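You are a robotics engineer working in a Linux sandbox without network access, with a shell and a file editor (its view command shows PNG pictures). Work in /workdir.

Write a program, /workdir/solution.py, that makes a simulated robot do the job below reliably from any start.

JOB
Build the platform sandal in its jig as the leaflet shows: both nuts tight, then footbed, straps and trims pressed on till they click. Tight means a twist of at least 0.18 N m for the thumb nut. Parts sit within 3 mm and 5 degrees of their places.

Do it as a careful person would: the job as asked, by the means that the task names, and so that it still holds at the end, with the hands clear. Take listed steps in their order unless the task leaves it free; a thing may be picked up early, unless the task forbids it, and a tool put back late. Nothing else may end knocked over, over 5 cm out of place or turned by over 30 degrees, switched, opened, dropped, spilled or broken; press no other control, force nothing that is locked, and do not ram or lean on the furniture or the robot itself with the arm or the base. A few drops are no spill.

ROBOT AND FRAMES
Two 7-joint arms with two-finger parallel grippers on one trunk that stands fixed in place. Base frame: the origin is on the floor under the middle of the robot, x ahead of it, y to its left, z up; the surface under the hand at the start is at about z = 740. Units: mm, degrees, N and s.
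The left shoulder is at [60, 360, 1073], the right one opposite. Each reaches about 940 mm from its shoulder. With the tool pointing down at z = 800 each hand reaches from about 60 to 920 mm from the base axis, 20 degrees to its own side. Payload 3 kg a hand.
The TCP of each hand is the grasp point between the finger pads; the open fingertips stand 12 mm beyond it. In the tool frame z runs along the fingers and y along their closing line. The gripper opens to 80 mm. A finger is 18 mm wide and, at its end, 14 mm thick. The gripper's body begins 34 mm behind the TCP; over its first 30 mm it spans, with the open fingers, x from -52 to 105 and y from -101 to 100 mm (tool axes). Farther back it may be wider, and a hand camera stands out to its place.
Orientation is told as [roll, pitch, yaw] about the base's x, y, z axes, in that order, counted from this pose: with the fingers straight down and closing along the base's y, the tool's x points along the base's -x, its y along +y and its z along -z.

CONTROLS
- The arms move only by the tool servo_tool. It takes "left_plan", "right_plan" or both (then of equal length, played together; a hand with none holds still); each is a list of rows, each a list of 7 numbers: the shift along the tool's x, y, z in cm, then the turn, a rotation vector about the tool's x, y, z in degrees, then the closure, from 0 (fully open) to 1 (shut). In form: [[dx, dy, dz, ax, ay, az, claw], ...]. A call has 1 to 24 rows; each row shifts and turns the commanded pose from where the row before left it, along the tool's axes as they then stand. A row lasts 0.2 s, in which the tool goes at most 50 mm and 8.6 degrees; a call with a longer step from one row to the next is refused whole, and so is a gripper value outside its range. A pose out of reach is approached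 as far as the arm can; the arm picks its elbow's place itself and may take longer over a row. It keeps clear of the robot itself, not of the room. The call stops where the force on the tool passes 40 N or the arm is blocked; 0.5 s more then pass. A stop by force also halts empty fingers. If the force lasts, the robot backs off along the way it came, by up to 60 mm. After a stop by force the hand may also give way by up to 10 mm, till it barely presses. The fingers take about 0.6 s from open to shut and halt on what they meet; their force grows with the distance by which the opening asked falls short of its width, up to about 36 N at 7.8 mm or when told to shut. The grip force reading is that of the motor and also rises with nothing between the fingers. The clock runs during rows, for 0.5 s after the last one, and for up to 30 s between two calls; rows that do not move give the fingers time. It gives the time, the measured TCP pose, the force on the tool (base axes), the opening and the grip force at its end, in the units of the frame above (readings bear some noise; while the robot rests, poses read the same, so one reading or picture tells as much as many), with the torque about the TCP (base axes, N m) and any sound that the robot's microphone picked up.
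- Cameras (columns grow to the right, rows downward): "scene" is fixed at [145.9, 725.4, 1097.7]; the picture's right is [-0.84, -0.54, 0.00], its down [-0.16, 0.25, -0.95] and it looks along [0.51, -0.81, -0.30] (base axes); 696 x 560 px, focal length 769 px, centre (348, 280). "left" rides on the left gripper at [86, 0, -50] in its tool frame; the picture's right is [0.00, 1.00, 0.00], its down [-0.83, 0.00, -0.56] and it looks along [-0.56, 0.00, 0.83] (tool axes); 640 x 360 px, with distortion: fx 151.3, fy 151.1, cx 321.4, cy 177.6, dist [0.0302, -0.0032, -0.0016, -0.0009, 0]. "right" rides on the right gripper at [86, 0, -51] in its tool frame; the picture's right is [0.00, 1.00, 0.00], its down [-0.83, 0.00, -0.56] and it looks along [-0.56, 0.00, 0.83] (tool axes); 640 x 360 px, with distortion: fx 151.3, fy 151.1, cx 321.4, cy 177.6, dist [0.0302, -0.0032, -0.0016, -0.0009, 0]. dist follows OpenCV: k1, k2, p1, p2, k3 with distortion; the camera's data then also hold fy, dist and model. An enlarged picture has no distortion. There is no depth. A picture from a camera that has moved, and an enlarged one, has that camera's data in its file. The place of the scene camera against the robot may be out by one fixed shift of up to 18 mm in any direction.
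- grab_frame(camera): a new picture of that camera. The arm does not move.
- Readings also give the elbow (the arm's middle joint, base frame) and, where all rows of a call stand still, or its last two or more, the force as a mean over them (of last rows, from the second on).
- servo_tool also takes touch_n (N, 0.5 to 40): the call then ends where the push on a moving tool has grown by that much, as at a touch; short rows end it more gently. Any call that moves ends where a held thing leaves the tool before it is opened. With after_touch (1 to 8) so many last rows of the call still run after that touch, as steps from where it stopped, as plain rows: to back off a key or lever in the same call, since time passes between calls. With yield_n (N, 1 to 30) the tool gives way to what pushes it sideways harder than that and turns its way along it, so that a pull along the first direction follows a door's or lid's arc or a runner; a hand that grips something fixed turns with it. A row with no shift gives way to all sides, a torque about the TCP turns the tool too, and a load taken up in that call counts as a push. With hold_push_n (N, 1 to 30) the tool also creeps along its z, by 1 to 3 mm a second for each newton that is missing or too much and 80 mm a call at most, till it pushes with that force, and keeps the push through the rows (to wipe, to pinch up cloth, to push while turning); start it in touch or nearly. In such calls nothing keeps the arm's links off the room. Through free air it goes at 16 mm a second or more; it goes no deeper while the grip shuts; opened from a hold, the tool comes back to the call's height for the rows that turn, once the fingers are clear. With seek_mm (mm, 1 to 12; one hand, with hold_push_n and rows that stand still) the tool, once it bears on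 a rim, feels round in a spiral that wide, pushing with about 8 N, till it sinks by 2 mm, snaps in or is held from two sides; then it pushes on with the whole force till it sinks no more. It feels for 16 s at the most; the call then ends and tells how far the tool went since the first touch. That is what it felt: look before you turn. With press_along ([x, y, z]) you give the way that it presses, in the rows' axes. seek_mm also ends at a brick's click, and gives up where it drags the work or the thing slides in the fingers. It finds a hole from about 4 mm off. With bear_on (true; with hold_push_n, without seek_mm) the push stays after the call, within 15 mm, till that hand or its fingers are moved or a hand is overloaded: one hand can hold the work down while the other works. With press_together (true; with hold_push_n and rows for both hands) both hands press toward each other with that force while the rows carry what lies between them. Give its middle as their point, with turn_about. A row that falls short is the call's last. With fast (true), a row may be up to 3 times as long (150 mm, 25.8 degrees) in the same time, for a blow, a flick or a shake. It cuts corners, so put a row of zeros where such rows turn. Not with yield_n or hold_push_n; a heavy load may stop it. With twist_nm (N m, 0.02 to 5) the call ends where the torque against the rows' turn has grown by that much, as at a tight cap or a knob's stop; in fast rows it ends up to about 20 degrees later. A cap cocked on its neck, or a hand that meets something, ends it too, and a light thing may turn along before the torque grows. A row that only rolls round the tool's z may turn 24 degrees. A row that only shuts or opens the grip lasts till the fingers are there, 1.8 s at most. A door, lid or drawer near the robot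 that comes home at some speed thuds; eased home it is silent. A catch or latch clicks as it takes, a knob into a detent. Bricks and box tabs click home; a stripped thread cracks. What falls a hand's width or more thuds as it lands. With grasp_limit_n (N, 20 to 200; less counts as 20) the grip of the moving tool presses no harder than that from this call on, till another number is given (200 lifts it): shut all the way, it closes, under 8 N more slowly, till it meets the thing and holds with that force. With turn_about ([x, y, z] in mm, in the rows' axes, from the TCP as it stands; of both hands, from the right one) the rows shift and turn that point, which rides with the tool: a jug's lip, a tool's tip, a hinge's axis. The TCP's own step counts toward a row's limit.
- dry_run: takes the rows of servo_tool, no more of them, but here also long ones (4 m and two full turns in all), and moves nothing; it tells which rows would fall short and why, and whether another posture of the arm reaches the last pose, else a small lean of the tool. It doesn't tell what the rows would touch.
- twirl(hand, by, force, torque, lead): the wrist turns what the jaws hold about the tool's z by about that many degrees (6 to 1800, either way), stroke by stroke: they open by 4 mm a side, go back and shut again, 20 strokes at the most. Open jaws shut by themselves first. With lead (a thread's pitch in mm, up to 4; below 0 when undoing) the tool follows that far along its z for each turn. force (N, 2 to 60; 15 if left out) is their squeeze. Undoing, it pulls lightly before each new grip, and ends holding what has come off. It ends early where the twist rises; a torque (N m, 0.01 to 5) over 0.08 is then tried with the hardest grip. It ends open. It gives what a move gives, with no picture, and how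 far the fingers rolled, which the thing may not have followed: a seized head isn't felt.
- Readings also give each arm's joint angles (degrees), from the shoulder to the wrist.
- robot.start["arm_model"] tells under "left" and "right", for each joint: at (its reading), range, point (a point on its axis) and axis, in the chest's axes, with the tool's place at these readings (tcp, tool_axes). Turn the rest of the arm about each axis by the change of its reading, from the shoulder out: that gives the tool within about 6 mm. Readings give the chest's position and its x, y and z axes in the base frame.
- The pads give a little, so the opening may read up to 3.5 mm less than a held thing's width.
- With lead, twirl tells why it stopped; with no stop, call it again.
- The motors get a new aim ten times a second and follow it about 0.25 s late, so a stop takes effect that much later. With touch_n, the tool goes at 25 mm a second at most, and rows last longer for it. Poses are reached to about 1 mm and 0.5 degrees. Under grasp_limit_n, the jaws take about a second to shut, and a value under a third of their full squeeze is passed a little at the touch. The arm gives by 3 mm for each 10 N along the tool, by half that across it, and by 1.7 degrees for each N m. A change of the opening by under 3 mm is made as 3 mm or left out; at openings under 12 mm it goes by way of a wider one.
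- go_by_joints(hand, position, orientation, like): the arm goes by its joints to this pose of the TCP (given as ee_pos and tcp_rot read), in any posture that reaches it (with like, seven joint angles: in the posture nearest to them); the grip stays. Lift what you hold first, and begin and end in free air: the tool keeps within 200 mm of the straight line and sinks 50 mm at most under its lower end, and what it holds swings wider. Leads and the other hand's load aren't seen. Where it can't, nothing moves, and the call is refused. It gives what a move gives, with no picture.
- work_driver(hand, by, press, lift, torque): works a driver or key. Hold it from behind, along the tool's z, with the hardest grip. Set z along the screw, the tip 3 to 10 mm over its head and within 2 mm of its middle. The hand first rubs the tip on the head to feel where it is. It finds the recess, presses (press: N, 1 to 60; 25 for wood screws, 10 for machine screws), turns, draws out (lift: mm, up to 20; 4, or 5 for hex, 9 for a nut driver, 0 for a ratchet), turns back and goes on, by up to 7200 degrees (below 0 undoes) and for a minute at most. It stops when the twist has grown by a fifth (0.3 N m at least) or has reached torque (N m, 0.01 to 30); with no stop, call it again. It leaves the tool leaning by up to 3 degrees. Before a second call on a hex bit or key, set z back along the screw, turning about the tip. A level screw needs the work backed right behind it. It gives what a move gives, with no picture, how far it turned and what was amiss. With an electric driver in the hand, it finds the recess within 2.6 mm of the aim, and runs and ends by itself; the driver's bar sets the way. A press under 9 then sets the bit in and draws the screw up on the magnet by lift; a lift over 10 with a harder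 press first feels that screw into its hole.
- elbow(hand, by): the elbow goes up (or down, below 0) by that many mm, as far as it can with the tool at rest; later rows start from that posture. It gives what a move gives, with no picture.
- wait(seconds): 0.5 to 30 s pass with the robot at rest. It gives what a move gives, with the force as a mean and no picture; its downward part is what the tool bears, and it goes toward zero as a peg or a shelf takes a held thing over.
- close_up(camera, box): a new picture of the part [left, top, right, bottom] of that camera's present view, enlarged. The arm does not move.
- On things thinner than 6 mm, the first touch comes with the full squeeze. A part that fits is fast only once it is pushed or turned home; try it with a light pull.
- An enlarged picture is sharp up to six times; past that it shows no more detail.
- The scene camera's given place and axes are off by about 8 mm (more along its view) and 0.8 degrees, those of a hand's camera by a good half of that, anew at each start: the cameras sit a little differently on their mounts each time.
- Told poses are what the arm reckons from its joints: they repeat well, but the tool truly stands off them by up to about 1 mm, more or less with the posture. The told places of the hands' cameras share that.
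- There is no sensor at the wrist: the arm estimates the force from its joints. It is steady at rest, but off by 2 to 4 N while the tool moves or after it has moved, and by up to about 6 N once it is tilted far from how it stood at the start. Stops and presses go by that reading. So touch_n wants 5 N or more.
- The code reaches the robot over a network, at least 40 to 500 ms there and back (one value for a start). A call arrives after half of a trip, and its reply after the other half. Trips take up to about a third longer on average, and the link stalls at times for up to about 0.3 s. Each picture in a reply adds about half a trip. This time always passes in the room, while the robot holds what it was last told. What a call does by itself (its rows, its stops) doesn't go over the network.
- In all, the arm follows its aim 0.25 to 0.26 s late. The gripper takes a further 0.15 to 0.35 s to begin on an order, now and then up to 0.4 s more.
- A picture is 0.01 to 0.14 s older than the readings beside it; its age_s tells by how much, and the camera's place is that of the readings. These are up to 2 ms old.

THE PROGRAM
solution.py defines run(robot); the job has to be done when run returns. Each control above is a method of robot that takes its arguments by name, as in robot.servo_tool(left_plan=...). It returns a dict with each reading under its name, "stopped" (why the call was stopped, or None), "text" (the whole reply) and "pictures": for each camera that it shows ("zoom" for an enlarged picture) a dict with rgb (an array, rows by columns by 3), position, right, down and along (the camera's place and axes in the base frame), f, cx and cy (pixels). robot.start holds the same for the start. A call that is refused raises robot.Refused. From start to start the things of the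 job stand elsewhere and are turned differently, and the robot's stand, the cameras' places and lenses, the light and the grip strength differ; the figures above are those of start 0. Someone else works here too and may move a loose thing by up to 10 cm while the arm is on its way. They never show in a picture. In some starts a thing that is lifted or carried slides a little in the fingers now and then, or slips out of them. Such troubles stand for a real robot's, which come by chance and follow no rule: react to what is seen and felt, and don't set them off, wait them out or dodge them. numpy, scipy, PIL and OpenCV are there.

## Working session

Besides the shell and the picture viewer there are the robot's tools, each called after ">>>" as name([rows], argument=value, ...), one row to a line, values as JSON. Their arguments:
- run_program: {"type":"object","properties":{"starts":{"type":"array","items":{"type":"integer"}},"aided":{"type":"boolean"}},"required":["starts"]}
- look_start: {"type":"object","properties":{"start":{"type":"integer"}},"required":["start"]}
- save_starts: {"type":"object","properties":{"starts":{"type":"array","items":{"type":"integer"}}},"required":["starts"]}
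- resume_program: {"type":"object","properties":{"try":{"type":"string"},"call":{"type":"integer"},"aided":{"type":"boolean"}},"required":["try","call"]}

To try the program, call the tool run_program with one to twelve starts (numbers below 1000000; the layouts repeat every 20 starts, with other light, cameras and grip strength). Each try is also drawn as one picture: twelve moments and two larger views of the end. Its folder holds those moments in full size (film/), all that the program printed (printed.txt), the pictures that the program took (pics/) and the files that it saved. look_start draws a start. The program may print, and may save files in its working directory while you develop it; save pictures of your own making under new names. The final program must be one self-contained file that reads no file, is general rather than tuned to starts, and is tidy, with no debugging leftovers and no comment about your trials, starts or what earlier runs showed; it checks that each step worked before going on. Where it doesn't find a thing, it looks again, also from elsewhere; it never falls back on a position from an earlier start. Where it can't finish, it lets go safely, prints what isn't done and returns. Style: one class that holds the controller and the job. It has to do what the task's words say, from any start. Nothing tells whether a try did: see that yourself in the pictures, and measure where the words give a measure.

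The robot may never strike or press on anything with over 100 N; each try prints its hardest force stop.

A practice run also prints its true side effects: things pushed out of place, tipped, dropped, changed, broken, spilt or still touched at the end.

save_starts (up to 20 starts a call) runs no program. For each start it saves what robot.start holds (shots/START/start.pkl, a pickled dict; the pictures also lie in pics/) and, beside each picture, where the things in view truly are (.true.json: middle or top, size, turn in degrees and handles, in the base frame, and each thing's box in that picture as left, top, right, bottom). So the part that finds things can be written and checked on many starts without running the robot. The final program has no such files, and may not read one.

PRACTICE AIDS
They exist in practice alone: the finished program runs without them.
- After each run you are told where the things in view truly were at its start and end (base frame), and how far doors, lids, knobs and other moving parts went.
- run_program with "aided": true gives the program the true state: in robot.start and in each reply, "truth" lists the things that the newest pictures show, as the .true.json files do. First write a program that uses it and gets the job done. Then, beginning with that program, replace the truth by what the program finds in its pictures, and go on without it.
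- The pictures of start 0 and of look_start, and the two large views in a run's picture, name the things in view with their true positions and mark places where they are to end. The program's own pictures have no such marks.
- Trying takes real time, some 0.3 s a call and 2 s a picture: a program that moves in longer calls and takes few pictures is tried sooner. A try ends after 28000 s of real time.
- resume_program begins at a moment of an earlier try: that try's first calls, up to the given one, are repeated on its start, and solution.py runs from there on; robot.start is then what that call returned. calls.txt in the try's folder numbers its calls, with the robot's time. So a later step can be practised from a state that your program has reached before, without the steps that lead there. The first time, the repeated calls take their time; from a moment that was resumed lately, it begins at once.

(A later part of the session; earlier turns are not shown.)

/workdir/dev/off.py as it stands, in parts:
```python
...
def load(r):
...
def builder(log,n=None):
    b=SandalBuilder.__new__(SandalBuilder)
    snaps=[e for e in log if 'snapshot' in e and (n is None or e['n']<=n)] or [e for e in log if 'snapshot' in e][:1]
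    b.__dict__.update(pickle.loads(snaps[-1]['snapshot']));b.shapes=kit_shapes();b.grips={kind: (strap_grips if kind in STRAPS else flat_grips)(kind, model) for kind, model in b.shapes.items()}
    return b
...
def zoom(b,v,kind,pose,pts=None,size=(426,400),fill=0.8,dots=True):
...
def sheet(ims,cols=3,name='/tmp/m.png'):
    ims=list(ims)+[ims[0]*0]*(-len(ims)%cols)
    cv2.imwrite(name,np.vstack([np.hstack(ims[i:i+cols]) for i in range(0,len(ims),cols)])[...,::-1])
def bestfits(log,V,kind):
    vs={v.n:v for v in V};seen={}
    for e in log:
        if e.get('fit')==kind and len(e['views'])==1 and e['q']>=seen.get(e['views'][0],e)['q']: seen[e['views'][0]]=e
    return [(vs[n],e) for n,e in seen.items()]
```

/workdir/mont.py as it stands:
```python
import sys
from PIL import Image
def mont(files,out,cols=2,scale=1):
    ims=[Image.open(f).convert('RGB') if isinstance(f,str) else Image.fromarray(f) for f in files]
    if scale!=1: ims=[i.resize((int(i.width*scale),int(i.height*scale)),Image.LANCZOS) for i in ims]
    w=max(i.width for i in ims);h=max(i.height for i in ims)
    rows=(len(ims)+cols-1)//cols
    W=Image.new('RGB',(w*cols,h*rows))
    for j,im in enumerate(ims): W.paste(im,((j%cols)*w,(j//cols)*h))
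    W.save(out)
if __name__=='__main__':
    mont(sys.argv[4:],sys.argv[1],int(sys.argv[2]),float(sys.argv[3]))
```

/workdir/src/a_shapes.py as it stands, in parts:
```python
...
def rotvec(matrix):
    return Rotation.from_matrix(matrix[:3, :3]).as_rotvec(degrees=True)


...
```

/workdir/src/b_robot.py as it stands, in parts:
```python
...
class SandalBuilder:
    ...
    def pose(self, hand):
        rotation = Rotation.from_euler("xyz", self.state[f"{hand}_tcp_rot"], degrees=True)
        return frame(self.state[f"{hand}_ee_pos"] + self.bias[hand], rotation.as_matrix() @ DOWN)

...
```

```bash
cd /workdir; cat src/e_scan.py; for f in dev/build.sh dev/full.py dev/wrap.py dev/res.py dev/sub.py dev/off.py; do echo "#### $f"; cat $f; done; ls runs | tail -5; ls runs/023* | head -30
```

```text
    # ---- Finding parts ----

    def overhead(self, views, spots, height):
        """The views as from above, at a height over the spots: log colours, not a number where unseen."""
        pictures = []
        for view in views:
            pixels = self.project(view, spots + height * UP)
            colours = np.log(self.sample(self.blurred(view, 0.8), pixels) + 12) - view.grey
            pictures.append(np.where(self.sample(view.free, pixels)[..., None] > 0, colours, np.nan))
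        return np.array(pictures, np.float32)

    @staticmethod
    def scan(maps, spots, marks, layers, yaws):
        """Slides and turns a template's marks over the maps; gives the best scores with their poses."""
        cell = spots[1, 0, 0] - spots[0, 0, 0]
        pad = int(np.linalg.norm(marks, axis=1).max() / cell) + 2
        rows, columns = maps.shape[1:]
        maps = np.pad(maps.astype(np.float32), ((0, 0), (pad, pad), (pad, pad)))
        best, best_yaw = np.zeros((2, rows, columns))
        for yaw in yaws:
            score = np.zeros((rows, columns), np.float32)
            offsets = np.round(marks @ turn([0, 0, yaw])[:2, :2].T / cell).astype(int) + pad
            for layer, (i, j) in zip(layers(yaw), offsets):
                score += maps[layer, i:i + rows, j:j + columns]
            best_yaw[score > best] = yaw
            best = np.maximum(best, score)
        return best / len(marks), best_yaw

    @staticmethod
    def peaks(score, yaws, spots, count):
        width = int(20 / (spots[1, 0, 0] - spots[0, 0, 0]))
        tops = np.argwhere((score == ndimage.maximum_filter(score, width)) & (score > 0.25))
        tops = sorted(map(tuple, tops), key=lambda top: -score[top])[:count]
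        return [(score[top], frame(spots[top], [0, 0, yaws[top]])) for top in tops]

    def flat_guesses(self, views, kind, spots, count):
        """Likely poses of a flat part, by the edges along its outline and the colour in its middle."""
        model, cell = self.shapes[kind], spots[1, 0, 0] - spots[0, 0, 0]
        pictures = self.overhead(views, spots, model.face)
        slopes = [(np.roll(pictures, -1, axis) - np.roll(pictures, 1, axis)) for axis in (1, 2)]
        along = [np.linalg.norm(np.cos(a) * slopes[0] + np.sin(a) * slopes[1], axis=-1)
                 for a in np.radians(np.arange(0, 180, 22.5))]
        maps = []
        for k in range(8):
            edge = np.maximum(along[k] - along[k - 4], 0)
            edge = np.nansum(edge / (edge + 0.15), axis=0) / np.maximum(np.isfinite(edge).sum(axis=0), 1)
            maps.append((edge + ndimage.maximum_filter(edge, 3)) / 2)
        line = spaced(np.vstack([model.outline, model.outline[:1]]), max(model.size / 16, 2))
        marks, across = (line[1:] + line[:-1]) / 2, heading(np.diff(line, axis=0).T) + 90
        score, yaws = self.scan(np.array(maps), spots, marks, lambda yaw: np.round((across + yaw) / 22.5).astype(int) % 8,
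                                np.arange(0, model.period, min(15, 150 * cell / model.size)))
        colour = np.ma.median(np.ma.masked_invalid(pictures), axis=0).filled(0)
        colour = cv2.GaussianBlur(colour, (0, 0), model.size / 6 / cell)
        for cue, low, high in COLOURS[kind]:
            score *= np.clip((colour @ cue - low) / (high - low), 0, 1)
        return self.peaks(score, yaws, spots, count)

    def strap_guesses(self, views, kind, spots, count):
        """Likely poses of a strap, by what is red in all views at each of several heights."""
        model, step = self.shapes[kind], 8.0
        red = np.array([np.fmin.reduce(self.overhead(views, spots, z) @ RED) for z in np.arange(4, 90, step)])
        red = np.clip((np.nan_to_num(red) - 0.3) / 0.3, 0, 1)
        maps = np.concatenate([(red + ndimage.maximum_filter(red, (1, 3, 3))) / 2, 1 - red])
        line, normal = model.line[::3], model.normal[::3]
        band = np.vstack([line + (w, 0, 0) for w in (-8, 0, 8)])
        beside = np.vstack([line + 9 * normal, line - 9 * normal, line[[0, -1]] - 15 * UP])
        guesses = []
        for tilt, period in STRAP_RESTS:
            rest = self.resting(kind, turn(tilt))
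            marks = placed(rest, np.vstack([band, beside]))
            layers = np.clip(marks[:, 2] // step, 0, len(red) - 1).astype(int)
            layers[len(band):] += len(red)
            score, yaws = self.scan(maps, spots, marks[:, :2], lambda _: layers, np.arange(0, period, 8))
            guesses += [(top, pose @ rest) for top, pose in self.peaks(score, yaws, spots, count) if top > 0.5]
        return guesses

    def guesses(self, views, kind, x, y, count):
        """The best guesses, with their scores, at poses of such a part in the ranges x and y."""
        small = kind not in SOLES and kind not in STRAPS
        border = np.array([-1, 1]) * (np.abs(self.shapes[kind].box - self.shapes[kind].middle).max() + 15)
        spots = grid(x + border, y + border, 1.25 if small else 2.5)
        spots = at_height(spots, self.ground(spots, 0 if small else 35))
        found = (self.strap_guesses if kind in STRAPS else self.flat_guesses)(views, kind, spots, count)
        low, high = np.transpose([x, y])
        middles = [placed(pose, self.shapes[kind].middle)[:2] for _, pose in found]
        return sorted((guess for guess, middle in zip(found, middles) if all(low - 15 < middle) and all(middle < high + 15)),
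                      key=lambda guess: -guess[0])

    def resting(self, kind, rotation):
        """The pose in which a part, so turned, rests on the origin."""
        model = self.shapes[kind]
        return frame(-np.r_[(rotation @ model.middle)[:2], (model.cloud @ rotation[2]).min()], rotation)

    def middle(self, part):
        return placed(part.pose, self.shapes[part.kind].middle)

    def settle(self, views, kind, guess):
        """A loose part as the views show it near the guess: at rest, unless it clearly leans on something."""
        pose, quality = self.fit(views, kind, guess, (4, 4, 0.4, 0.1, 0.1, 8))
        leaning, better = self.fit(views, kind, guess, (4, 4, 3, 8, 8, 8))
        if better > quality + 0.12:
            pose, quality = leaning, better - 0.12
        return SimpleNamespace(kind=kind, pose=pose, quality=quality)

    def in_sight(self, view, points):
        return self.sample(view.free, self.project(view, points)).mean()

    def sightings(self, hand, views, kinds, x, y):
        """Scans the views for parts of these kinds, and checks each small guess in a closer picture."""
        found, doubts = [], [[] for _ in views]
        for kind in dict.fromkeys(kinds):
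            count = kinds.count(kind) + 2
            for _, guess in self.guesses(views, kind, x, y, count)[:count + (kind in STRAPS)]:
                if kind in SOLES:
                    found.append(self.settle(views, kind, guess))
                else:
                    ranks = [apart(view.tool, guess)[0] - 500 * self.in_sight(view, self.cloud(kind, guess)) for view in views]
                    doubts[np.argmin(ranks)].append((kind, guess))
        for view, guesses in reversed(list(zip(views, doubts))):
            closer = []
            for kind, guess in guesses:
                cloud = self.cloud(kind, guess)
                close = next((close for close in closer if self.in_sight(close, cloud) == 1), None)
                if close is None:
                    if not closer:
                        self.travel(hand, view.tool)
                    close = self.shoot(hand, cloud, margin=35)
                    closer.append(close)
                others = [other for other in views if other is not view and kind in STRAPS]
                found.append(self.settle([close, *others], kind, guess))
        return found

    def look_round(self, hand, kinds):
        """Looks the hand's half of the board over; gives all that might be a part of these kinds."""
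        outward = np.sign(self.board[1, 0]) * SIDES[hand]
        views = []
        for x, y in SURVEY_SPOTS[self.surveys % len(SURVEY_SPOTS)]:
            point = placed(self.board, (outward * x, y, 0))
            try:
                self.look_from(hand, point, 330, [(-178 * SIDES[hand], lean) for lean in (22, 30, 10, 38, 0, -10, 46)])
            except Trouble:
                continue
            views.append(self.shoot(hand, point + corners([(-190, -250, 0), (200, 250, 0)]), margin=0))
            self.blank(views[-1], self.sandal_solids())
        ends = placed(self.board, [(-40 * outward, BOARD_Y[0] - 220, 0), (520 * outward, BOARD_Y[1] + 50, 0)])
        return self.sightings(hand, views, kinds, *np.sort(ends, axis=0).T[:2]) if views else []

    def survey(self):
        """Finds the parts that are still to be fitted; while one is in doubt, looks again from elsewhere."""
        found = []
        for _ in SURVEY_SPOTS:
            kinds = [step.kind for step in STEPS[self.done:]]
            for hand in SIDES:
                found += [part for part in self.look_round(hand, kinds) if self.certainty(part) > 0]
            self.surveys += 1
            self.parts = []
            for part in sorted(found, key=self.certainty, reverse=True):
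                if part.kind in kinds and not any(self.same_spot(part, other) for other in self.parts):
                    self.parts.append(part)
                    kinds.remove(part.kind)
            if not kinds and self.certainty(self.parts[-1]) > 0.1:
                return

    @staticmethod
    def certainty(part):
        """By how much a sighting fits better than a mistaken one can."""
        return part.quality - (0.35 if part.kind in STRAPS else 0.52 if part.kind in SOLES else 0.45)

    def same_spot(self, a, b):
        """Whether two sightings claim the same piece of the picture."""
        if (a.kind in SOLES) != (b.kind in SOLES) or (a.kind in STRAPS) != (b.kind in STRAPS):
            return False
        ours, theirs = (self.cloud(part.kind, part.pose)[::3] for part in (a, b))
        nearest = np.linalg.norm(ours[:, None] - theirs, axis=2).min(axis=1)
        return np.mean(nearest < 6) > 0.35

    def inspect(self, hand, part):
        """Brings a loose part's pose up to date from a close picture."""
        view = self.shoot(hand, self.cloud(part.kind, part.pose), margin=22)
        x, y = self.middle(part)[:2, None] + (-20, 20)
        guesses = [pose for _, pose in self.guesses([view], part.kind, x, y, 1)[:3]]
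        kept, *others = (self.settle([view], part.kind, guess) for guess in [part.pose, *guesses])
        seen = max([kept, *(other for other in others if other.quality > kept.quality + 0.07)], key=lambda p: p.quality)
        if self.certainty(seen) < 0:
            raise Trouble(f"the {part.kind} is not where it was")
        part.pose = seen.pose
#### dev/build.sh
#!/bin/bash
# build.sh [experiment.py]  -> solution.py with the dev wrapper
cd /workdir
cat src/a_shapes.py src/[b-z]_*.py dev/wrap.py $1 > solution.py && python -m py_compile solution.py && wc -l solution.py
#### dev/full.py

def run(robot):
    b = Dev(robot)
    try:
        b.build()
    finally:
        b.dump()
#### dev/wrap.py


# ======== development wrapper (not part of the final program) ========
import sys, pickle, time, base64, zlib, traceback
np.set_printoptions(precision=1, suppress=True, linewidth=200)
class Dev(SandalBuilder):
    def __init__(s, robot):
        s.log = []; s.ncalls = 0; s.t0 = time.time(); s.truth = None; s.tag = ''
        if robot.start['clock'] < 1: super().__init__(robot)
    def call(s, control, **k):
        r = super().call(control, **k); s.ncalls += 1
        if 'truth' in r: s.truth = r['truth']
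        if r.get('heard') or (r.get('stopped') and 'as much as was asked' not in r['stopped'] and 'sank' not in r['stopped'] and control != 'twirl'): s.note('   !', control, r.get('heard') or '', (r.get('stopped') or '')[:150])
        s.log.append(dict(n=s.ncalls, control=control, args=k, reply={a: b for a, b in r.items() if a not in ('pictures', 'truth', 'text')}, text=r.get('text') if control != 'close_up' and (r.get('stopped') or control != 'servo_tool') else None, aim={h: s.aim[h].copy() for h in SIDES}))
        return r
    def shoot(s, hand, points, *a, **k):
        v = super().shoot(hand, points, *a, **k)
        tag = '/'.join(f.name for f in traceback.extract_stack()[:-1] if f.name not in ('run', '<module>', 'main'))[-60:]
        s.log.append(dict(n=s.ncalls, view=dict(hand=hand, tool=v.tool, f=v.f, centre=v.centre, png=cv2.imencode('.png', v.rgb)[1], free=cv2.imencode('.png', v.free)[1]), lens=s.lens[hand].copy(), tag=s.tag or tag, truth=s.truth, gap=s.gap(hand)))
        v.n = s.ncalls
        return v
    def fit(s, views, kind, guess, *a, **k):
        pose, q = super().fit(views, kind, guess, *a, **k)
        s.log.append(dict(n=s.ncalls, fit=kind, views=[v.n for v in views], guess=guess, pose=pose, q=q))
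        return pose, q
    def snapshot(s):
        d = {k: v for k, v in s.__dict__.items() if k not in ('robot', 'state', 'shapes', 'log', 't0', 'grips', 'truth')}
        s.log.append(dict(n=s.ncalls, snapshot=pickle.dumps(d)))
    def dump(s):
        pickle.dump(s.log, open('log.pkl', 'wb')); print('calls', s.ncalls, 'clock', s.state['clock'], 'real', round(time.time() - s.t0), 'cpu', round(time.process_time()))
    def restore(s, robot, blob):
        s.__dict__.update(pickle.loads(zlib.decompress(base64.b64decode(blob))))
        s.robot = robot; s.state = robot.start; s.shapes = kit_shapes()
        s.grips = {kind: (strap_grips if kind in STRAPS else flat_grips)(kind, model) for kind, model in s.shapes.items()}
    def note(s, *a):
        s.log.append(dict(n=s.ncalls, note=' '.join(map(str, a)), clock=s.state['clock']))
        open('notes.txt', 'a').write(f"{s.ncalls} t{s.state['clock']:.0f} " + ' '.join(map(str, a)) + '\n')
    def carry_out(s, step):
        s.snapshot(); super().carry_out(step)
    def survey(s, *a, **k):
        s.snapshot(); super().survey(*a, **k); s.note('survey', [(p.kind[:3], *np.round(s.middle(p)).astype(int).tolist(), round(p.quality, 2)) for p in s.parts])
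    def attempt(s, step, again):
        s.snapshot(); s.note('STEP', s.done, step.kind, 'AGAIN' if again else '')
        try: super().attempt(step, again)
        except Exception as e:
            s.note('TROUBLE', [f.name for f in traceback.extract_tb(sys.exc_info()[2])][-4:], repr(e)); raise
    def take(s, part, plan):
        T = part.pose @ plan.grip.pose
        s.note('take', part.kind, plan.hand, 'w', plan.grip.width, s.spelled(plan.hand, T).round(), f'cost {plan.cost:.1f}'); super().take(part, plan)
    def check_load(s, hand):
        old = s.load[hand].pose
        try: super().check_load(hand)
        finally:
            d = s.load[hand].pose @ inverse(old); s.note('  load', f"q{[e['q'] for e in s.log if 'fit' in e][-1]:.2f}", d[:3, 3], rotvec(d), 'gap', s.gap(hand))
    def inspect(s, hand, part):
        old = part.pose; k = len(s.log)
        try: return super().inspect(hand, part)
        finally: s.note('  inspect', [round(e['q'], 2) for e in s.log[k:] if 'fit' in e], part.pose[:3, 3] - old[:3, 3], rotvec(part.pose @ inverse(old)))
    def sight(s, hand, kind, pose, *a, **k):
        p, q = super().sight(hand, kind, pose, *a, **k); s.note('  sight', kind, f'q{q:.2f}', p[:3, 3] - pose[:3, 3], rotvec(p @ inverse(pose))); return p, q
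    def feel(s, hand, goal, force, *a, **k):
        r = super().feel(hand, goal, force, *a, **k); s.note('  feel', force, r, s.pose(hand)[:3, 3] - goal[:3, 3], s.state[hand + '_ft_force'], s.state.get('heard')); return r
    def set_down(s, hand, seat):
        s.note('set_down', s.spelled(hand, seat).round()); super().set_down(hand, seat)
    def press_on(s, *a):
        s.note('PRESS_ON'); return super().press_on(*a)
    def drag(s, part, plan):
        s.note('drag', part.kind, plan.hand); super().drag(part, plan)
#### dev/res.py
"""res.py RUN CALL [code]: builds a solution.py that goes on from the snapshot at that call."""
import sys,pickle,zlib,base64,glob,os
run,n=sys.argv[1],int(sys.argv[2]);code=sys.argv[3] if len(sys.argv)>3 else 'b.build()'
d=sorted(glob.glob(f'/workdir/runs/*{run}'))[-1]
log=pickle.load(open(d+'/log.pkl','rb'))
snap=[e for e in log if 'snapshot' in e and e['n']<=n][-1]['snapshot'];print('snapshot at',pickle.loads(snap)['ncalls'])
code=code.replace('\n','\n        ')
open('/tmp/exp.py','w').write(f'''

def run(robot):
    b = Dev(robot); b.restore(robot, {base64.b64encode(zlib.compress(snap))!r})
    b.ncalls = {n}
    try:
        {code}
    finally:
        b.dump()
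''')
os.system('bash /workdir/dev/build.sh /tmp/exp.py')
#### dev/sub.py
def sub(p,a,b):
    p='/workdir/'+p;s=open(p).read(); assert s.count(a)==1,(p,s.count(a),a); open(p,'w').write(s.replace(a,b))
def between(p,a,b,new):
    p='/workdir/'+p;s=open(p).read(); assert s.count(a)==1,(p,s.count(a),a);i=s.index(a);j=s.index(b,i+1) if b else len(s); open(p,'w').write(s[:i]+new+s[j:])
#### dev/off.py
import sys,pickle,glob,time,numpy as np,cv2
sys.path.append('/workdir')
from mont import mont
exec(''.join(open(f).read() for f in sorted(glob.glob('/workdir/src/[a-z]_*.py'))).replace('def run(','def run_('))
np.set_printoptions(precision=1,suppress=True,linewidth=190)
def rundir(r):
    return r if '/' in str(r) else sorted(glob.glob(f'/workdir/runs/*{r}'))[-1]
def load(r):
    log=pickle.load(open(rundir(r)+'/log.pkl','rb'))
    V=[]
    for e in log:
        if 'view' in e:
            d=e['view'];V.append(SimpleNamespace(hand=d['hand'],tool=d['tool'],f=d['f'],centre=d['centre'],rgb=cv2.imdecode(d['png'],-1),free=cv2.imdecode(d['free'],-1),blurs={},tag=e['tag'],n=e['n'],truth=e['truth'],gap=e['gap'],lens=e['lens']))
    for view in V:
        colours = np.log(view.rgb[::4, ::4][view.free[::4, ::4] > 0] + 12.0)
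        colours = colours[colours.sum(axis=1) > np.percentile(colours.sum(axis=1), 30)]
        tint = np.ptp(colours, axis=1)
        view.grey = np.median(colours[tint <= np.percentile(tint, 25)], axis=0)
    return log,V
def builder(log,n=None):
    b=SandalBuilder.__new__(SandalBuilder)
    snaps=[e for e in log if 'snapshot' in e and (n is None or e['n']<=n)] or [e for e in log if 'snapshot' in e][:1]
    b.__dict__.update(pickle.loads(snaps[-1]['snapshot']));b.shapes=kit_shapes();b.grips={kind: (strap_grips if kind in STRAPS else flat_grips)(kind, model) for kind, model in b.shapes.items()}
    return b
def overlay(b,v,kind,pose,k=1,im=None,col=(0,255,0)):
    if im is None: im=cv2.resize(v.rgb,None,fx=k,fy=k,interpolation=cv2.INTER_CUBIC)
    _,px,_=b.shown_edges(v,b.shapes[kind] if isinstance(kind,str) else kind,pose)
    for p in px: cv2.circle(im,tuple(np.round(((p+.5)*k-.5)*4).astype(int)),2*k,col,-1,shift=2)
    return im
def zoom(b,v,kind,pose,pts=None,size=(426,400),fill=0.8,dots=True):
    b.lens[v.hand]=v.lens
    px=b.project(v,b.cloud(kind,pose) if pts is None else placed(pose,pts));c=(px.min(0)+px.max(0))/2;K=fill*min(size/np.ptp(px,axis=0))
    M=np.array([[K,0,size[0]/2-K*c[0]],[0,K,size[1]/2-K*c[1]]])
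    im=cv2.warpAffine(v.rgb,M,size,flags=cv2.INTER_CUBIC)
    im=np.clip(im*(200/np.percentile(im,95)),0,255).astype(np.uint8)
    _,p,_=b.shown_edges(v,b.shapes[kind],pose)
    for q in p@M[:,:2].T+M[:,2] if dots else (): cv2.circle(im,tuple(np.round(q).astype(int)),1,(0,255,0),-1)
    return im
def sheet(ims,cols=3,name='/tmp/m.png'):
    ims=list(ims)+[ims[0]*0]*(-len(ims)%cols)
    cv2.imwrite(name,np.vstack([np.hstack(ims[i:i+cols]) for i in range(0,len(ims),cols)])[...,::-1])
def bestfits(log,V,kind):
    vs={v.n:v for v in V};seen={}
    for e in log:
        if e.get('fit')==kind and len(e['views'])==1 and e['q']>=seen.get(e['views'][0],e)['q']: seen[e['views'][0]]=e
    return [(vs[n],e) for n,e in seen.items()]
023_start34
023_start36
023_start37
023_start38
023_start39
runs/023_start20:
calls.txt
film
film.png
log.pkl
notes.txt
pics
printed.txt
solution.py

runs/023_start22:
calls.txt
film
film.png
log.pkl
notes.txt
pics
printed.txt
solution.py

runs/023_start23:
calls.txt
film
film.png
log.pkl
notes.txt
pics
printed.txt
solution.py
```

```bash
cd /workdir/runs; for s in 37 29; do echo "=== $s"; cat 023_start$s/printed.txt | cut -c1-200; grep -n "STEP\|TROUBLE\|survey\|take\|set_down\|drag\|inspect" 023_start$s/notes.txt | cut -c1-330 | tail -45; done
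```

```text
=== 37
Step 3: the blue layer is not where it was.
Step 9: no hand can take the toe strap where it lies.
Step 9: no hand can take the toe strap where it lies.
Step 9: no hand can take the toe strap where it lies.
Step 9: no hand can take the toe strap where it lies.
Step 9: no hand can take the toe strap where it lies.
Step 9: no hand can take the toe strap where it lies.
Not fitted: toe strap, instep strap, daisy, button.
calls 606 clock 1202.5 real 1800 cpu 114
68:272 t394   inspect [0.31, 0.3, 0.78, 0.84] [-0.9 -8.7 -0.6] [-0.  -0.   0.6]
69:275 t397   inspect [0.9, 0.92, 0.91, 0.92] [-0.9  0.2 -0.2] [ 0.  -0.  -0.2]
70:277 t398   inspect [0.91, 0.91, 0.91, 0.92] [ 0.2 -0.4 -0. ] [0.  0.  0.1]
72:278 t401 take blue layer left w 57 [ 725.  256.  764.    0.    0. -183.] cost 3.4
79:291 t416 STEP 5 nut 
80:295 t444   inspect [0.82, 0.84, 0.83, 0.81] [ 1.8 -0.6 -0. ] [-0.   0.   0.5]
81:297 t446   inspect [0.72, 0.72, 0.74, 0.74] [-0.  -0.2  0. ] [0.  0.  0.1]
83:298 t448 take button right w 22.0 [ 777. -137.  764.    0.    0.  180.] cost 9.3
85:301 t451 set_down [ 665. -295.  764.    0.   -0.   60.]
87:308 t468   inspect [0.78, 0.79, 0.78, 0.79] [ 2.2 -0.9 -0.1] [-0.  -0.   0.4]
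88:310 t470   inspect [0.76, 0.78, 0.75, 0.78] [ 0.   0.1 -0.2] [ 0.  -0.  -0.1]
90:311 t472 take daisy right w 37.838653011046155 [775. -42. 765.   0.  -0. 185.] cost 7.5
92:314 t475 set_down [665. 135. 766.   0.  -0.  60.]
94:321 t489   inspect [0.95, 0.95, 0.93, 0.94] [ 0.5 -0.2 -0. ] [0.  0.  2.5]
95:323 t490   inspect [0.94, 0.95, 0.92, 0.94] [-0.2 -0.4  0.1] [0.  0.  0.7]
97:324 t493 take nut right w 26.0 [ 771. -187.  764.    0.    0.  155.] cost 8.1
111:350 t679 STEP 6 nut 
112:353 t683   inspect [0.91, 0.93, 0.92, 0.92] [0.4 1.9 0.1] [ 0.  -0.   0.8]
113:355 t684   inspect [0.92, 0.93, 0.92, 0.93] [-0.2 -1.1  0.1] [ 0. -0.  0.]
115:356 t687 take nut right w 26.0 [ 755. -294.  764.    0.   -0.   61.] cost 7.8
127:385 t884 STEP 7 footbed 
128:388 t890   inspect [0.84, 0.85, 0.84, 0.85] [ 0.4 -0.3 -0.2] [0.  0.  0.1]
129:390 t891   inspect [0.84, 0.84, 0.84, 0.84] [-0.2 -1.   0. ] [ 0.   0.  -0.1]
131:391 t894 drag footbed right
133:395 t901   inspect [0.29, 0.27, 0.85, 0.86] [  0.7 -13.1  -0.2] [-0.  -0.   0.4]
134:399 t910   inspect [0.96, 0.97, 0.96, 0.97] [ 0.   0.4 -0. ] [-0. -0. -0.]
135:401 t911   inspect [0.92, 0.94, 0.93, 0.94] [-0.  -0.6  0.3] [ 0.  -0.  -0.3]
137:402 t914 take footbed right w 57 [ 727. -416.  765.    0.   -0.  180.] cost 3.3
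147:418 t936 STEP 8 toe strap 
148:418 t936 TROUBLE ['attempt', 'carry_out', 'carry_out', 'fetch'] Trouble('no hand can take the toe strap where it lies')
149:418 t936 STEP 8 toe strap AGAIN
150:455 t988 survey [('but', 665, -294, 755, 0.82), ('ins', 835, -135, 763, 0.71), ('dai', 666, 136, 757, 0.8), ('toe', 847, -37, 763, 0.68)]
151:455 t988 TROUBLE ['attempt', 'carry_out', 'carry_out', 'fetch'] Trouble('no hand can take the toe strap where it lies')
152:455 t988 STEP 8 toe strap AGAIN
153:492 t1038 survey [('but', 664, -295, 755, 0.86), ('toe', 846, -38, 763, 0.72), ('dai', 665, 136, 757, 0.79), ('ins', 835, -133, 763, 0.54)]
154:492 t1038 TROUBLE ['attempt', 'carry_out', 'carry_out', 'fetch'] Trouble('no hand can take the toe strap where it lies')
155:492 t1038 STEP 8 toe strap AGAIN
156:527 t1087 survey [('but', 665, -295, 756, 0.85), ('toe', 846, -36, 763, 0.73), ('ins', 834, -136, 763, 0.7), ('dai', 666, 136, 757, 0.8)]
157:527 t1087 TROUBLE ['attempt', 'carry_out', 'carry_out', 'fetch'] Trouble('no hand can take the toe strap where it lies')
158:527 t1087 STEP 8 toe strap AGAIN
159:566 t1140 survey [('but', 665, -294, 755, 0.82), ('dai', 666, 135, 757, 0.8), ('ins', 835, -135, 763, 0.69), ('toe', 847, -38, 763, 0.64)]
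160:566 t1140 TROUBLE ['attempt', 'carry_out', 'carry_out', 'fetch'] Trouble('no hand can take the toe strap where it lies')
161:566 t1140 STEP 8 toe strap AGAIN
162:602 t1191 survey [('but', 663, -294, 756, 0.9), ('ins', 834, -136, 763, 0.73), ('toe', 846, -38, 763, 0.7), ('dai', 666, 136, 757, 0.79)]
163:602 t1191 TROUBLE ['attempt', 'carry_out', 'carry_out', 'fetch'] Trouble('no hand can take the toe strap where it lies')
=== 29
Step 1: the blue layer is not where it was.
Step 9: the fingers missed the instep strap.
Step 10: no hand can take the instep strap where it lies.
Step 10: no hand can take the instep strap where it lies.
Step 10: no hand can take the instep strap where it lies.
Step 10: no hand can take the instep strap where it lies.
Step 10: no hand can take the instep strap where it lies.
Step 10: no hand can take the instep strap where it lies.
Not fitted: instep strap, daisy, button.
calls 1085 clock 1996.0 real 2488 cpu 200
92:428 t680   inspect [0.85, 0.87, 0.85, 0.87] [ 0.1 -0.3 -0. ] [0.  0.  0.1]
94:429 t684 take blue layer left w 57 [ 620.  230.  763.    0.    0. -191.] cost 3.2
108:453 t715 STEP 5 nut 
109:457 t724   inspect [0.9, 0.92, 0.91, 0.92] [ 0.6 -0.5  0.1] [ 0.  -0.   0.2]
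110:459 t726   inspect [0.86, 0.92, 0.85, 0.92] [0.5 1.  0.2] [ 0.  -0.   0.2]
112:460 t729 take nut right w 26.0 [ 566. -345.  764.    0.   -0.   30.] cost 7.6
124:483 t913 STEP 6 nut 
125:486 t918   inspect [0.85, 0.88, 0.86, 0.89] [0.6 2.  0.1] [ 0.  -0.  -3.8]
126:488 t919   inspect [0.84, 0.91, 0.8, 0.88] [ 0.1 -1.4  0.2] [ 0.  -0.  -2.3]
128:489 t922 take nut right w 26.0 [ 655. -345.  764.    0.   -0.   54.] cost 7.5
140:518 t1114 STEP 7 footbed 
141:521 t1121   inspect [0.86, 0.87, 0.84, 0.87] [ 0.5 -0.2  0.2] [0.  0.  0.1]
142:523 t1122   inspect [0.84, 0.84, 0.82, 0.84] [ 0.6 -0.   0.2] [-0.  0.  0.]
144:524 t1126 drag footbed right
146:528 t1133   inspect [0.84, 0.85, 0.85, 0.85] [ 1.4 -4.9 -0.2] [0.  0.  1.6]
147:532 t1142   inspect [0.96, 0.97, 0.97, 0.97] [ 0.1  0.3 -0.2] [-0.   0.   0.2]
148:534 t1144   inspect [0.93, 0.93, 0.92, 0.93] [ 0.2 -0.2 -0.1] [ 0.   0.  -0.3]
150:535 t1147 take footbed right w 57 [ 627. -458.  765.    0.    0.  182.] cost 3.3
159:550 t1169 STEP 8 toe strap 
160:554 t1184   inspect [0.43, 0.5, 0.4, 0.44, 0.37, 0.47, 0.39, 0.5] [ 1.1 -0.8 -0. ] [-0.   0.  -0.8]
161:556 t1186   inspect [0.44, 0.45, 0.42, 0.37, 0.35, 0.38, 0.49, 0.59] [ 0.4 -0.7  0. ] [-0.   0.   0.7]
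163:557 t1190 take instep strap left w 25 [761. -54. 824.  -9.  -3. -89.] cost 6.8
164:560 t1194 TROUBLE ['<genexpr>', 'shift', 'take', 'take'] Trouble('the fingers missed the instep strap')
165:560 t1194 STEP 8 toe strap AGAIN
166:626 t1292 survey [('toe', 762, -73, 778, 0.74), ('dai', 672, -109, 757, 0.8), ('but', 688, -156, 755, 0.77), ('ins', 802, -169, 762, 0.48)]
167:629 t1298   inspect [0.77, 0.79, 0.26, 0.28, 0.22, 0.2, 0.21, 0.23] [0.6 0.6 0.1] [ 0.  -0.   0.1]
168:631 t1300   inspect [0.7, 0.74, 0.48, 0.53, 0.31, 0.33, 0.28, 0.28] [-0.1  0.1  0.2] [-0.  -0.   0.3]
170:632 t1304 take toe strap right w 69.99977658793351 [761. -72. 779.   0. -15. 180.] cost 5.1
181:650 t1327 STEP 9 instep strap 
182:650 t1327 TROUBLE ['attempt', 'carry_out', 'carry_out', 'fetch'] Trouble('no hand can take the instep strap where it lies')
183:650 t1327 STEP 9 instep strap AGAIN
184:747 t1471 survey [('but', 689, -157, 755, 0.8), ('dai', 672, -108, 757, 0.79), ('ins', 803, -168, 762, 0.44)]
185:747 t1471 TROUBLE ['attempt', 'carry_out', 'carry_out', 'fetch'] Trouble('no hand can take the instep strap where it lies')
186:747 t1471 STEP 9 instep strap AGAIN
187:846 t1621 survey [('but', 689, -157, 755, 0.84), ('dai', 672, -109, 757, 0.8), ('ins', 802, -169, 762, 0.45)]
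188:846 t1621 TROUBLE ['attempt', 'carry_out', 'carry_out', 'fetch'] Trouble('no hand can take the instep strap where it lies')
189:846 t1621 STEP 9 instep strap AGAIN
190:880 t1672 survey [('but', 689, -159, 755, 0.82), ('dai', 672, -110, 757, 0.78), ('ins', 803, -169, 762, 0.46)]
191:880 t1672 TROUBLE ['attempt', 'carry_out', 'carry_out', 'fetch'] Trouble('no hand can take the instep strap where it lies')
192:880 t1672 STEP 9 instep strap AGAIN
193:981 t1826 survey [('dai', 672, -108, 757, 0.79), ('but', 689, -158, 755, 0.79), ('ins', 803, -169, 762, 0.42)]
194:981 t1826 TROUBLE ['attempt', 'carry_out', 'carry_out', 'fetch'] Trouble('no hand can take the instep strap where it lies')
195:981 t1826 STEP 9 instep strap AGAIN
196:1081 t1985 survey [('but', 689, -158, 755, 0.81), ('dai', 673, -110, 757, 0.81), ('ins', 802, -168, 762, 0.44)]
197:1081 t1985 TROUBLE ['attempt', 'carry_out', 'carry_out', 'fetch'] Trouble('no hand can take the instep strap where it lies')
```

```bash
cd /workdir/dev; cat > /tmp/a.py <<'E'
from off import *
log,V=load('023_start29')
b=builder(log,560)
print([(p.kind,p.pose[:3,3],rotvec(p.pose)) for p in b.parts])
ims=[]
for v in V:
    if v.n in (554,556):
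        b.lens[v.hand]=v.lens
        fits=[e for e in log if e.get('fit')=='instep strap' and e['views']==[v.n]]
        e=max(fits,key=lambda e:e['q'])
        ims.append(zoom(b,v,'instep strap',e['pose'],fill=0.6,size=(600,500)))
        print(v.n,e['q'],e['pose'][:3,3],rotvec(e['pose']))
        for t in v.truth:
            if 'strap' in t['name']: print(t)
for v,e in bestfits(log,V,'instep strap')[-6:]:
    if e['q']>0.3: ims.append(zoom(b,v,'instep strap',e['pose'],fill=0.6,size=(600,500)));print(v.n,e['q'],e['pose'][:3,3],rotvec(e['pose']))
sheet(ims[:4],2)
E
python - < /tmp/a.py; sed -n 159,166p ../runs/023_start29/notes.txt; grep -n survey ../runs/023_start29/notes.txt | head -3
```

```text
[('button', array([ 688.3, -157.2,  749.7]), array([ 0. , -0. , -0.4])), ('daisy', array([ 671.6, -108.2,  749.6]), array([ 0. , -0. , 40.3])), ('instep strap', array([764. , -61.1, 750. ]), array([-0.8, -2.6,  1.1])), ('toe strap', array([ 812. , -184.6,  796.1]), array([  87.8, -116.1,  -48.1]))]
554 0.5031353060511018 [763.4 -60.7 749.6] [-2.2 -3.7 -0.8]
{'name': 'toe strap', 'centre': [763.0, -72.0, 778.0], 'size': [26.0, 71.0, 57.0], 'yaw': 0.0, 'tilt': 0, 'foot_top_z': [750.0, 807.0]}
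{'name': 'instep strap', 'centre': [803.0, -168.0, 761.0], 'size': [26.0, 56.0, 83.0], 'yaw': -23.0, 'tilt': 85, 'foot_top_z': [738.0, 783.0]}
{'name': 'strap button', 'centre': [690.0, -158.0, 757.0], 'size': [22.0, 22.0, 14.0], 'yaw': 90.0, 'tilt': 0, 'foot_top_z': [750.0, 764.0]}
556 0.5919845155836527 [762.5 -22.  780.8] [94.6  0.2 -1.1]
{'name': 'toe strap', 'centre': [763.0, -72.0, 778.0], 'size': [26.0, 71.0, 57.0], 'yaw': 0.0, 'tilt': 0, 'foot_top_z': [750.0, 807.0]}
{'name': 'instep strap', 'centre': [803.0, -168.0, 761.0], 'size': [26.0, 56.0, 83.0], 'yaw': -23.0, 'tilt': 85, 'foot_top_z': [738.0, 783.0]}
{'name': 'strap button', 'centre': [690.0, -158.0, 757.0], 'size': [22.0, 22.0, 14.0], 'yaw': 90.0, 'tilt': 0, 'foot_top_z': [750.0, 764.0]}
554 0.5031353060511018 [763.4 -60.7 749.6] [-2.2 -3.7 -0.8]
556 0.5919845155836527 [762.5 -22.  780.8] [94.6  0.2 -1.1]
550 t1169 STEP 8 toe strap 
554 t1184   inspect [0.43, 0.5, 0.4, 0.44, 0.37, 0.47, 0.39, 0.5] [ 1.1 -0.8 -0. ] [-0.   0.  -0.8]
556 t1186   inspect [0.44, 0.45, 0.42, 0.37, 0.35, 0.38, 0.49, 0.59] [ 0.4 -0.7  0. ] [-0.   0.   0.7]
557 t1190   feel 10 False [-0.6 -1.2 -0.2] [2.2, -1.8, 0.7] None
557 t1190 take instep strap left w 25 [761. -54. 824.  -9.  -3. -89.] cost 6.8
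560 t1194 TROUBLE ['<genexpr>', 'shift', 'take', 'take'] Trouble('the fingers missed the instep strap')
560 t1194 STEP 8 toe strap AGAIN
626 t1292 survey [('toe', 762, -73, 778, 0.74), ('dai', 672, -109, 757, 0.8), ('but', 688, -156, 755, 0.77), ('ins', 802, -169, 762, 0.48)]
2:160 t251 survey [('nut', 659, -229, 755, 0.9), ('nut', 652, -49, 755, 0.86), ('dai', 672, -109, 757, 0.82), ('but', 689, -158, 755, 0.81), ('foo', 656, -529, 758, 0.86), ('blu', 695, -422, 756, 0.85), ('blu', 593, 308, 756, 0.84), ('yel', 655, 51, 755, 0.83), ('yel', 655, -310, 756, 0.8), ('blu', 656, 161, 756, 0.76), ('ins', 803, -168, 762, 0.43), ('toe', 793, -179, 776, 0.38)]
7:276 t432 survey [('nut', 658, -229, 755, 0.9), ('nut', 653, -50, 755, 0.86), ('but', 688, -157, 755, 0.81), ('dai', 672, -108, 757, 0.8), ('blu', 695, -423, 756, 0.87), ('foo', 655, -529, 758, 0.83), ('yel', 655, -309, 756, 0.82), ('yel', 655, 50, 756, 0.82), ('blu', 671, 217, 756, 0.81), ('blu', 593, 308, 756, 0.75), ('ins', 761, -59, 792, 0.47), ('toe', 793, -179, 776, 0.39)]
166:626 t1292 survey [('toe', 762, -73, 778, 0.74), ('dai', 672, -109, 757, 0.8), ('but', 688, -156, 755, 0.77), ('ins', 802, -169, 762, 0.48)]
```

View /tmp/m.png

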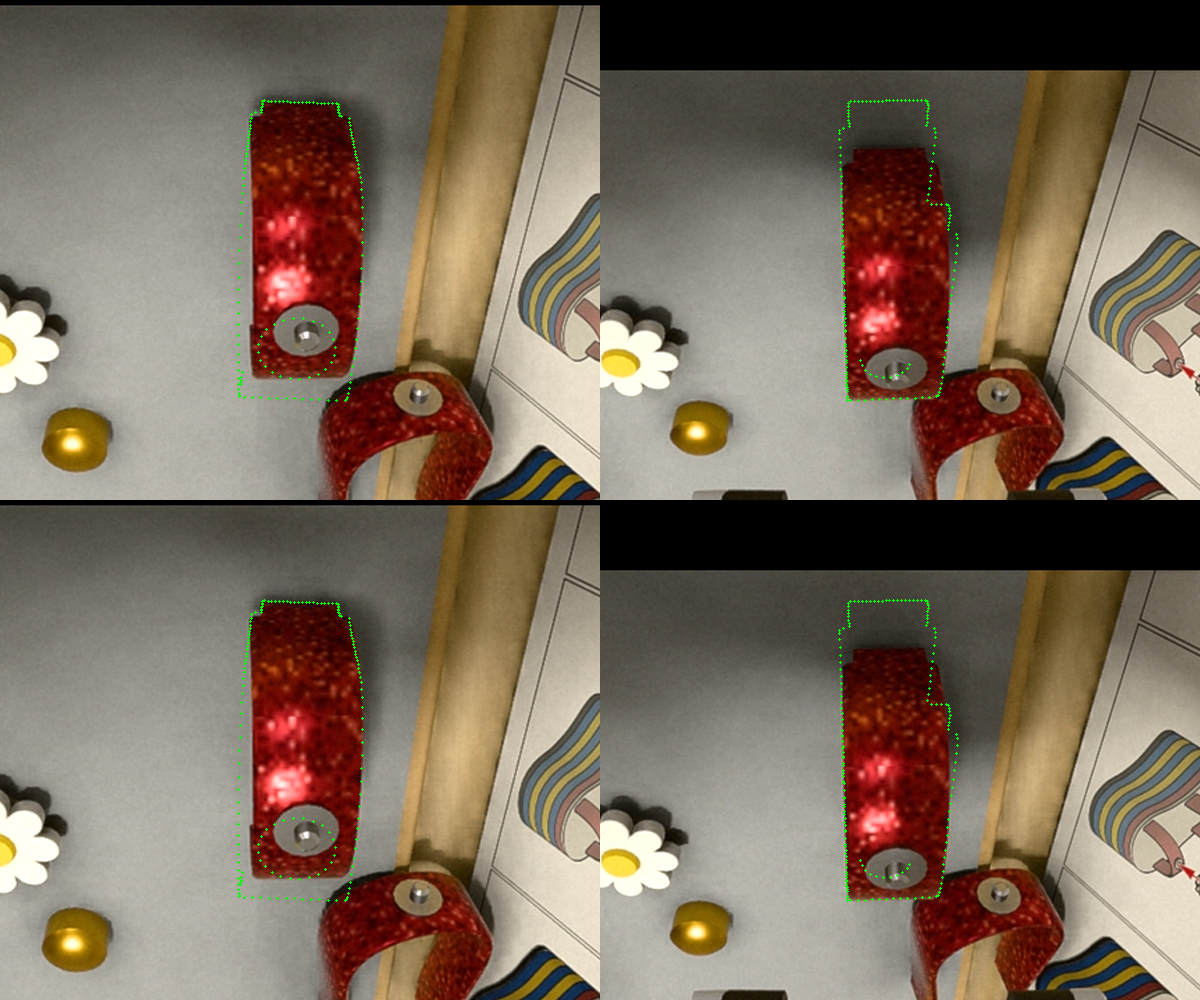

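```bash
cd /workdir/dev; cat > /tmp/a.py <<'E'
from off import *
import json
for s in range(40):
    for f in glob.glob(f'/workdir/shots/{s}/**/*scene.true.json',recursive=True):
        T=json.load(open(f)); T=T if isinstance(T,list) else T.get('things',T)
        print(s,[(t['name'][:3],t['centre'],t.get('yaw'),t.get('tilt')) for t in T if t['name'] in('toe strap','instep strap','outsole')])
log,V=load('023_start29')
b=builder(log,700)
ims=[]
for v,e in bestfits(log,V,'instep strap'):
    if e['q']>0.38 and abs(e['pose'][1,3]+168)<60: ims.append(zoom(b,v,'instep strap',e['pose'],fill=0.5,size=(426,400)));print(v.n,e['q'],e['pose'][:3,3],rotvec(e['pose']))
for e in log:
    if e.get('fit')=='instep strap' and len(e['views'])>1 and e['q']>0.42:
        v=[v for v in V if v.n==e['views'][0]][0]
        ims.append(zoom(b,v,'instep strap',e['pose'],fill=0.5,size=(426,400)));print(v.n,e['q'],e['pose'][:3,3],rotvec(e['pose']))
sheet(ims[:9],3)
E
python - < /tmp/a.py | cut -c1-250
```

```text
0 [('toe', [796.0, -20.0, 763.0], -24.0, 90), ('ins', [773.0, -100.0, 763.0], -179.0, 90)]
1 [('toe', [776.0, -42.0, 763.0], -50.0, 90), ('ins', [763.0, -111.0, 763.0], -108.0, 90)]
2 [('toe', [854.0, -155.0, 763.0], 146.0, 90), ('ins', [879.0, -205.0, 763.0], -29.0, 90)]
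3 [('toe', [756.0, 13.0, 763.0], 162.0, 90), ('ins', [763.0, -88.0, 791.0], 0.0, 0)]
4 [('toe', [763.0, -72.0, 778.0], 0.0, 0), ('ins', [770.0, -151.0, 763.0], -96.0, 90)]
5 [('toe', [830.0, -149.0, 763.0], 67.0, 90), ('ins', [803.0, -273.0, 763.0], -85.0, 90)]
6 [('toe', [763.0, -72.0, 778.0], 0.0, 0), ('ins', [796.0, -212.0, 763.0], -5.0, 90)]
7 [('toe', [763.0, -122.0, 778.0], 0.0, 0), ('ins', [756.0, -219.0, 763.0], 142.0, 90)]
8 [('toe', [863.0, 28.0, 778.0], 0.0, 0), ('ins', [852.0, -108.0, 763.0], -77.0, 90)]
9 [('toe', [763.0, -72.0, 778.0], 0.0, 0), ('ins', [803.0, -168.0, 761.0], -22.0, 85)]
10 [('toe', [763.0, 28.0, 778.0], 0.0, 0), ('ins', [782.0, -74.0, 763.0], -7.0, 90)]
11 [('toe', [813.0, -122.0, 778.0], 0.0, 0), ('ins', [827.0, -203.0, 763.0], 112.0, 90)]
12 [('toe', [767.0, 26.0, 763.0], 110.0, 90), ('ins', [737.0, -125.0, 763.0], -110.0, 90)]
13 [('toe', [791.0, 23.0, 763.0], 6.0, 90), ('ins', [755.0, -117.0, 763.0], 23.0, 90)]
14 [('toe', [763.0, -22.0, 778.0], 0.0, 0), ('ins', [769.0, -117.0, 763.0], -40.0, 90)]
15 [('toe', [828.0, 16.0, 763.0], -90.0, 90), ('ins', [817.0, -109.0, 763.0], 79.0, 90)]
16 [('toe', [777.0, 48.0, 763.0], -161.0, 90), ('ins', [763.0, -88.0, 791.0], 0.0, 0)]
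17 [('toe', [847.0, -38.0, 763.0], 134.0, 90), ('ins', [834.0, -135.0, 763.0], 150.0, 90)]
18 [('toe', [801.0, -112.0, 763.0], 51.0, 90), ('ins', [801.0, -182.0, 763.0], -4.0, 90)]
19 [('toe', [770.0, -28.0, 763.0], 96.0, 90), ('ins', [755.0, -90.0, 763.0], -59.0, 90)]
67 0.4200062167255155 [ 801.4 -209.4  760.8] [-65.3  71.9  71.4]
106 0.4217325696267961 [ 802.  -208.6  762.2] [-68.   70.1  68. ]
124 0.4457818168753898 [ 799.6 -209.4  760.1] [-63.4  70.9  69. ]
141 0.4252877820873968 [ 802.7 -210.2  762.2] [-68.7  69.7  68.7]
141 0.4217825451233921 [ 801.9 -209.7  763.2] [-66.7  72.8  71. ]
141 0.4201646758229977 [ 781.5 -125.3  814. ] [131.9  31.3   9. ]
158 0.42225269692990747 [ 802.2 -208.2  761.6] [-64.8  72.8  73.1]
185 0.4225205446029293 [ 799.5 -208.7  758.8] [-62.9  69.4  72.8]
203 0.4236191796995328 [ 801.2 -210.1  761.5] [-64.5  71.2  72.4]
205 0.4617748572652002 [761.  -85.4 751.7] [ 0.8 -5.8  0.7]
222 0.46693299886439094 [761.5 -59.5 749.7] [-0.  -0.   0.9]
222 0.5937876630657356 [762.5 -59.6 750. ] [-0.8 -2.6  1.2]
257 0.44012662634519534 [ 799.7 -208.4  759.3] [-64.5  67.3  71.1]
274 0.45241981683918947 [ 801.8 -208.6  762.8] [-65.7  74.1  71.2]
576 0.4231191948043373 [ 801.1 -210.5  760.8] [-63.4  73.   72.4]
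592 0.47706557170019004 [ 799.7 -209.3  762.6] [-62.8  77.4  73.5]
608 0.4320147279734898 [ 801.8 -208.5  762.2] [-68.3  69.9  68.3]
608 0.4425669092160604 [ 801.  -208.4  762.4] [-66.9  72.   69.5]
609 0.4423832593288669 [761.5 -58.5 749.7] [ 0.  -0.   1.5]
609 0.5905870981024662 [761.9 -58.5 750.3] [-1.3 -2.3  1. ]
609 0.4226932855497124 [761.3 -25.  782.5] [96.  -2.4  4.3]
624 0.47979880853890206 [ 798.1 -210.5  762.2] [-65.5  71.6  65.5]
624 0.5025834956638796 [ 798.8 -210.2  759.7] [-62.2  71.3  69.7]
665 0.4424489680095009 [ 801. -210.  763.] [-65.7  73.4  70.2]
665 0.43868257419391415 [ 780.9 -126.1  814.9] [132.7  33.5   9.3]
682 0.43306384059557473 [ 817.1 -174.6  803.5] [ 81.2 124.5  52.8]
697 0.44031283332142745 [ 800.7 -208.2  761.2] [-63.3  72.4  73. ]
713 0.43322936408184165 [ 800.1 -210.3  763.2] [-63.5  76.3  73.1]
729 0.4357670992188078 [ 801.9 -209.5  762.2] [-68.4  69.9  68.4]
745 0.4205952387882701 [ 798.  -210.   762.2] [-65.   71.9  65. ]
745 0.4588992789970626 [ 798.8 -209.2  759.5] [-62.5  71.2  69.2]
763 0.43159264176108925 [ 800.7 -211.4  763.1] [-66.4  73.8  68.9]
763 0.4288760632904458 [ 781.4 -126.3  814.3] [133.4  29.5   9.6]
781 0.44112214708303676 [ 817.2 -173.8  804.4] [ 80.  126.1  50.9]
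812 0.45020260296929837 [ 800.  -210.   762.9] [-63.   76.6  73.7]
844 0.45404997564581734 [ 798.6 -210.4  762.2] [-65.3  71.7  65.4]
844 0.5522140051933746 [ 799.3 -209.9  759.9] [-62.5  71.8  70.1]
862 0.45517278470285977 [ 800.2 -210.7  762.2] [-66.8  70.8  66.8]
862 0.5186353073196508 [ 800.7 -209.8  761. ] [-62.   74.5  73.6]
878 0.4236621979453811 [ 799.9 -209.8  761.8] [-60.8  75.5  71.1]
879 0.4235936947424866 [ 817.4 -174.   803.8] [ 80.2 125.3  51.6]
896 0.4397128402340099 [ 800.6 -208.6  761.2] [-62.8  73.   73.1]
896 0.4240453783239541 [ 778.7 -130.2  813.8] [131.   41.   16.7]
915 0.4427237991624 [ 799.8 -209.7  763.4] [-63.6  77.1  72.8]
931 0.42500484436903824 [ 801.8 -214.2  761.2] [-65.2  72.5  68. ]
963 0.4231725238744946 [ 802.2 -211.   762.2] [-68.   70.1  68. ]
963 0.42890093107753385 [ 801.  -210.5  763.4] [-66.   73.3  69.7]
997 0.4216314765066793 [ 802.2 -210.8  762.2] [-67.3  70.5  67.3]
997 0.4973717789622346 [ 802.  -210.6  759.9] [-62.1  74.1  73.3]
1015 0.43598710799338636 [ 800.1 -209.9  763. ] [-63.9  76.2  72.8]
1031 0.42376374626427943 [ 801.4 -209.7  762.9] [-66.9  72.3  69.3]
1047 0.4438653077795101 [ 798.3 -210.   762.2] [-65.2  71.8  65.2]
1047 0.5323548974904353 [ 799.1 -209.4  759.8] [-62.5  71.9  69.9]
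1063 0.42274139138111255 [ 779.5 -127.9  813.2] [132.   31.1  12.9]
1063 0.4242197074938867 [ 780.3 -126.8  814.8] [133.1  33.7  10.8]
```

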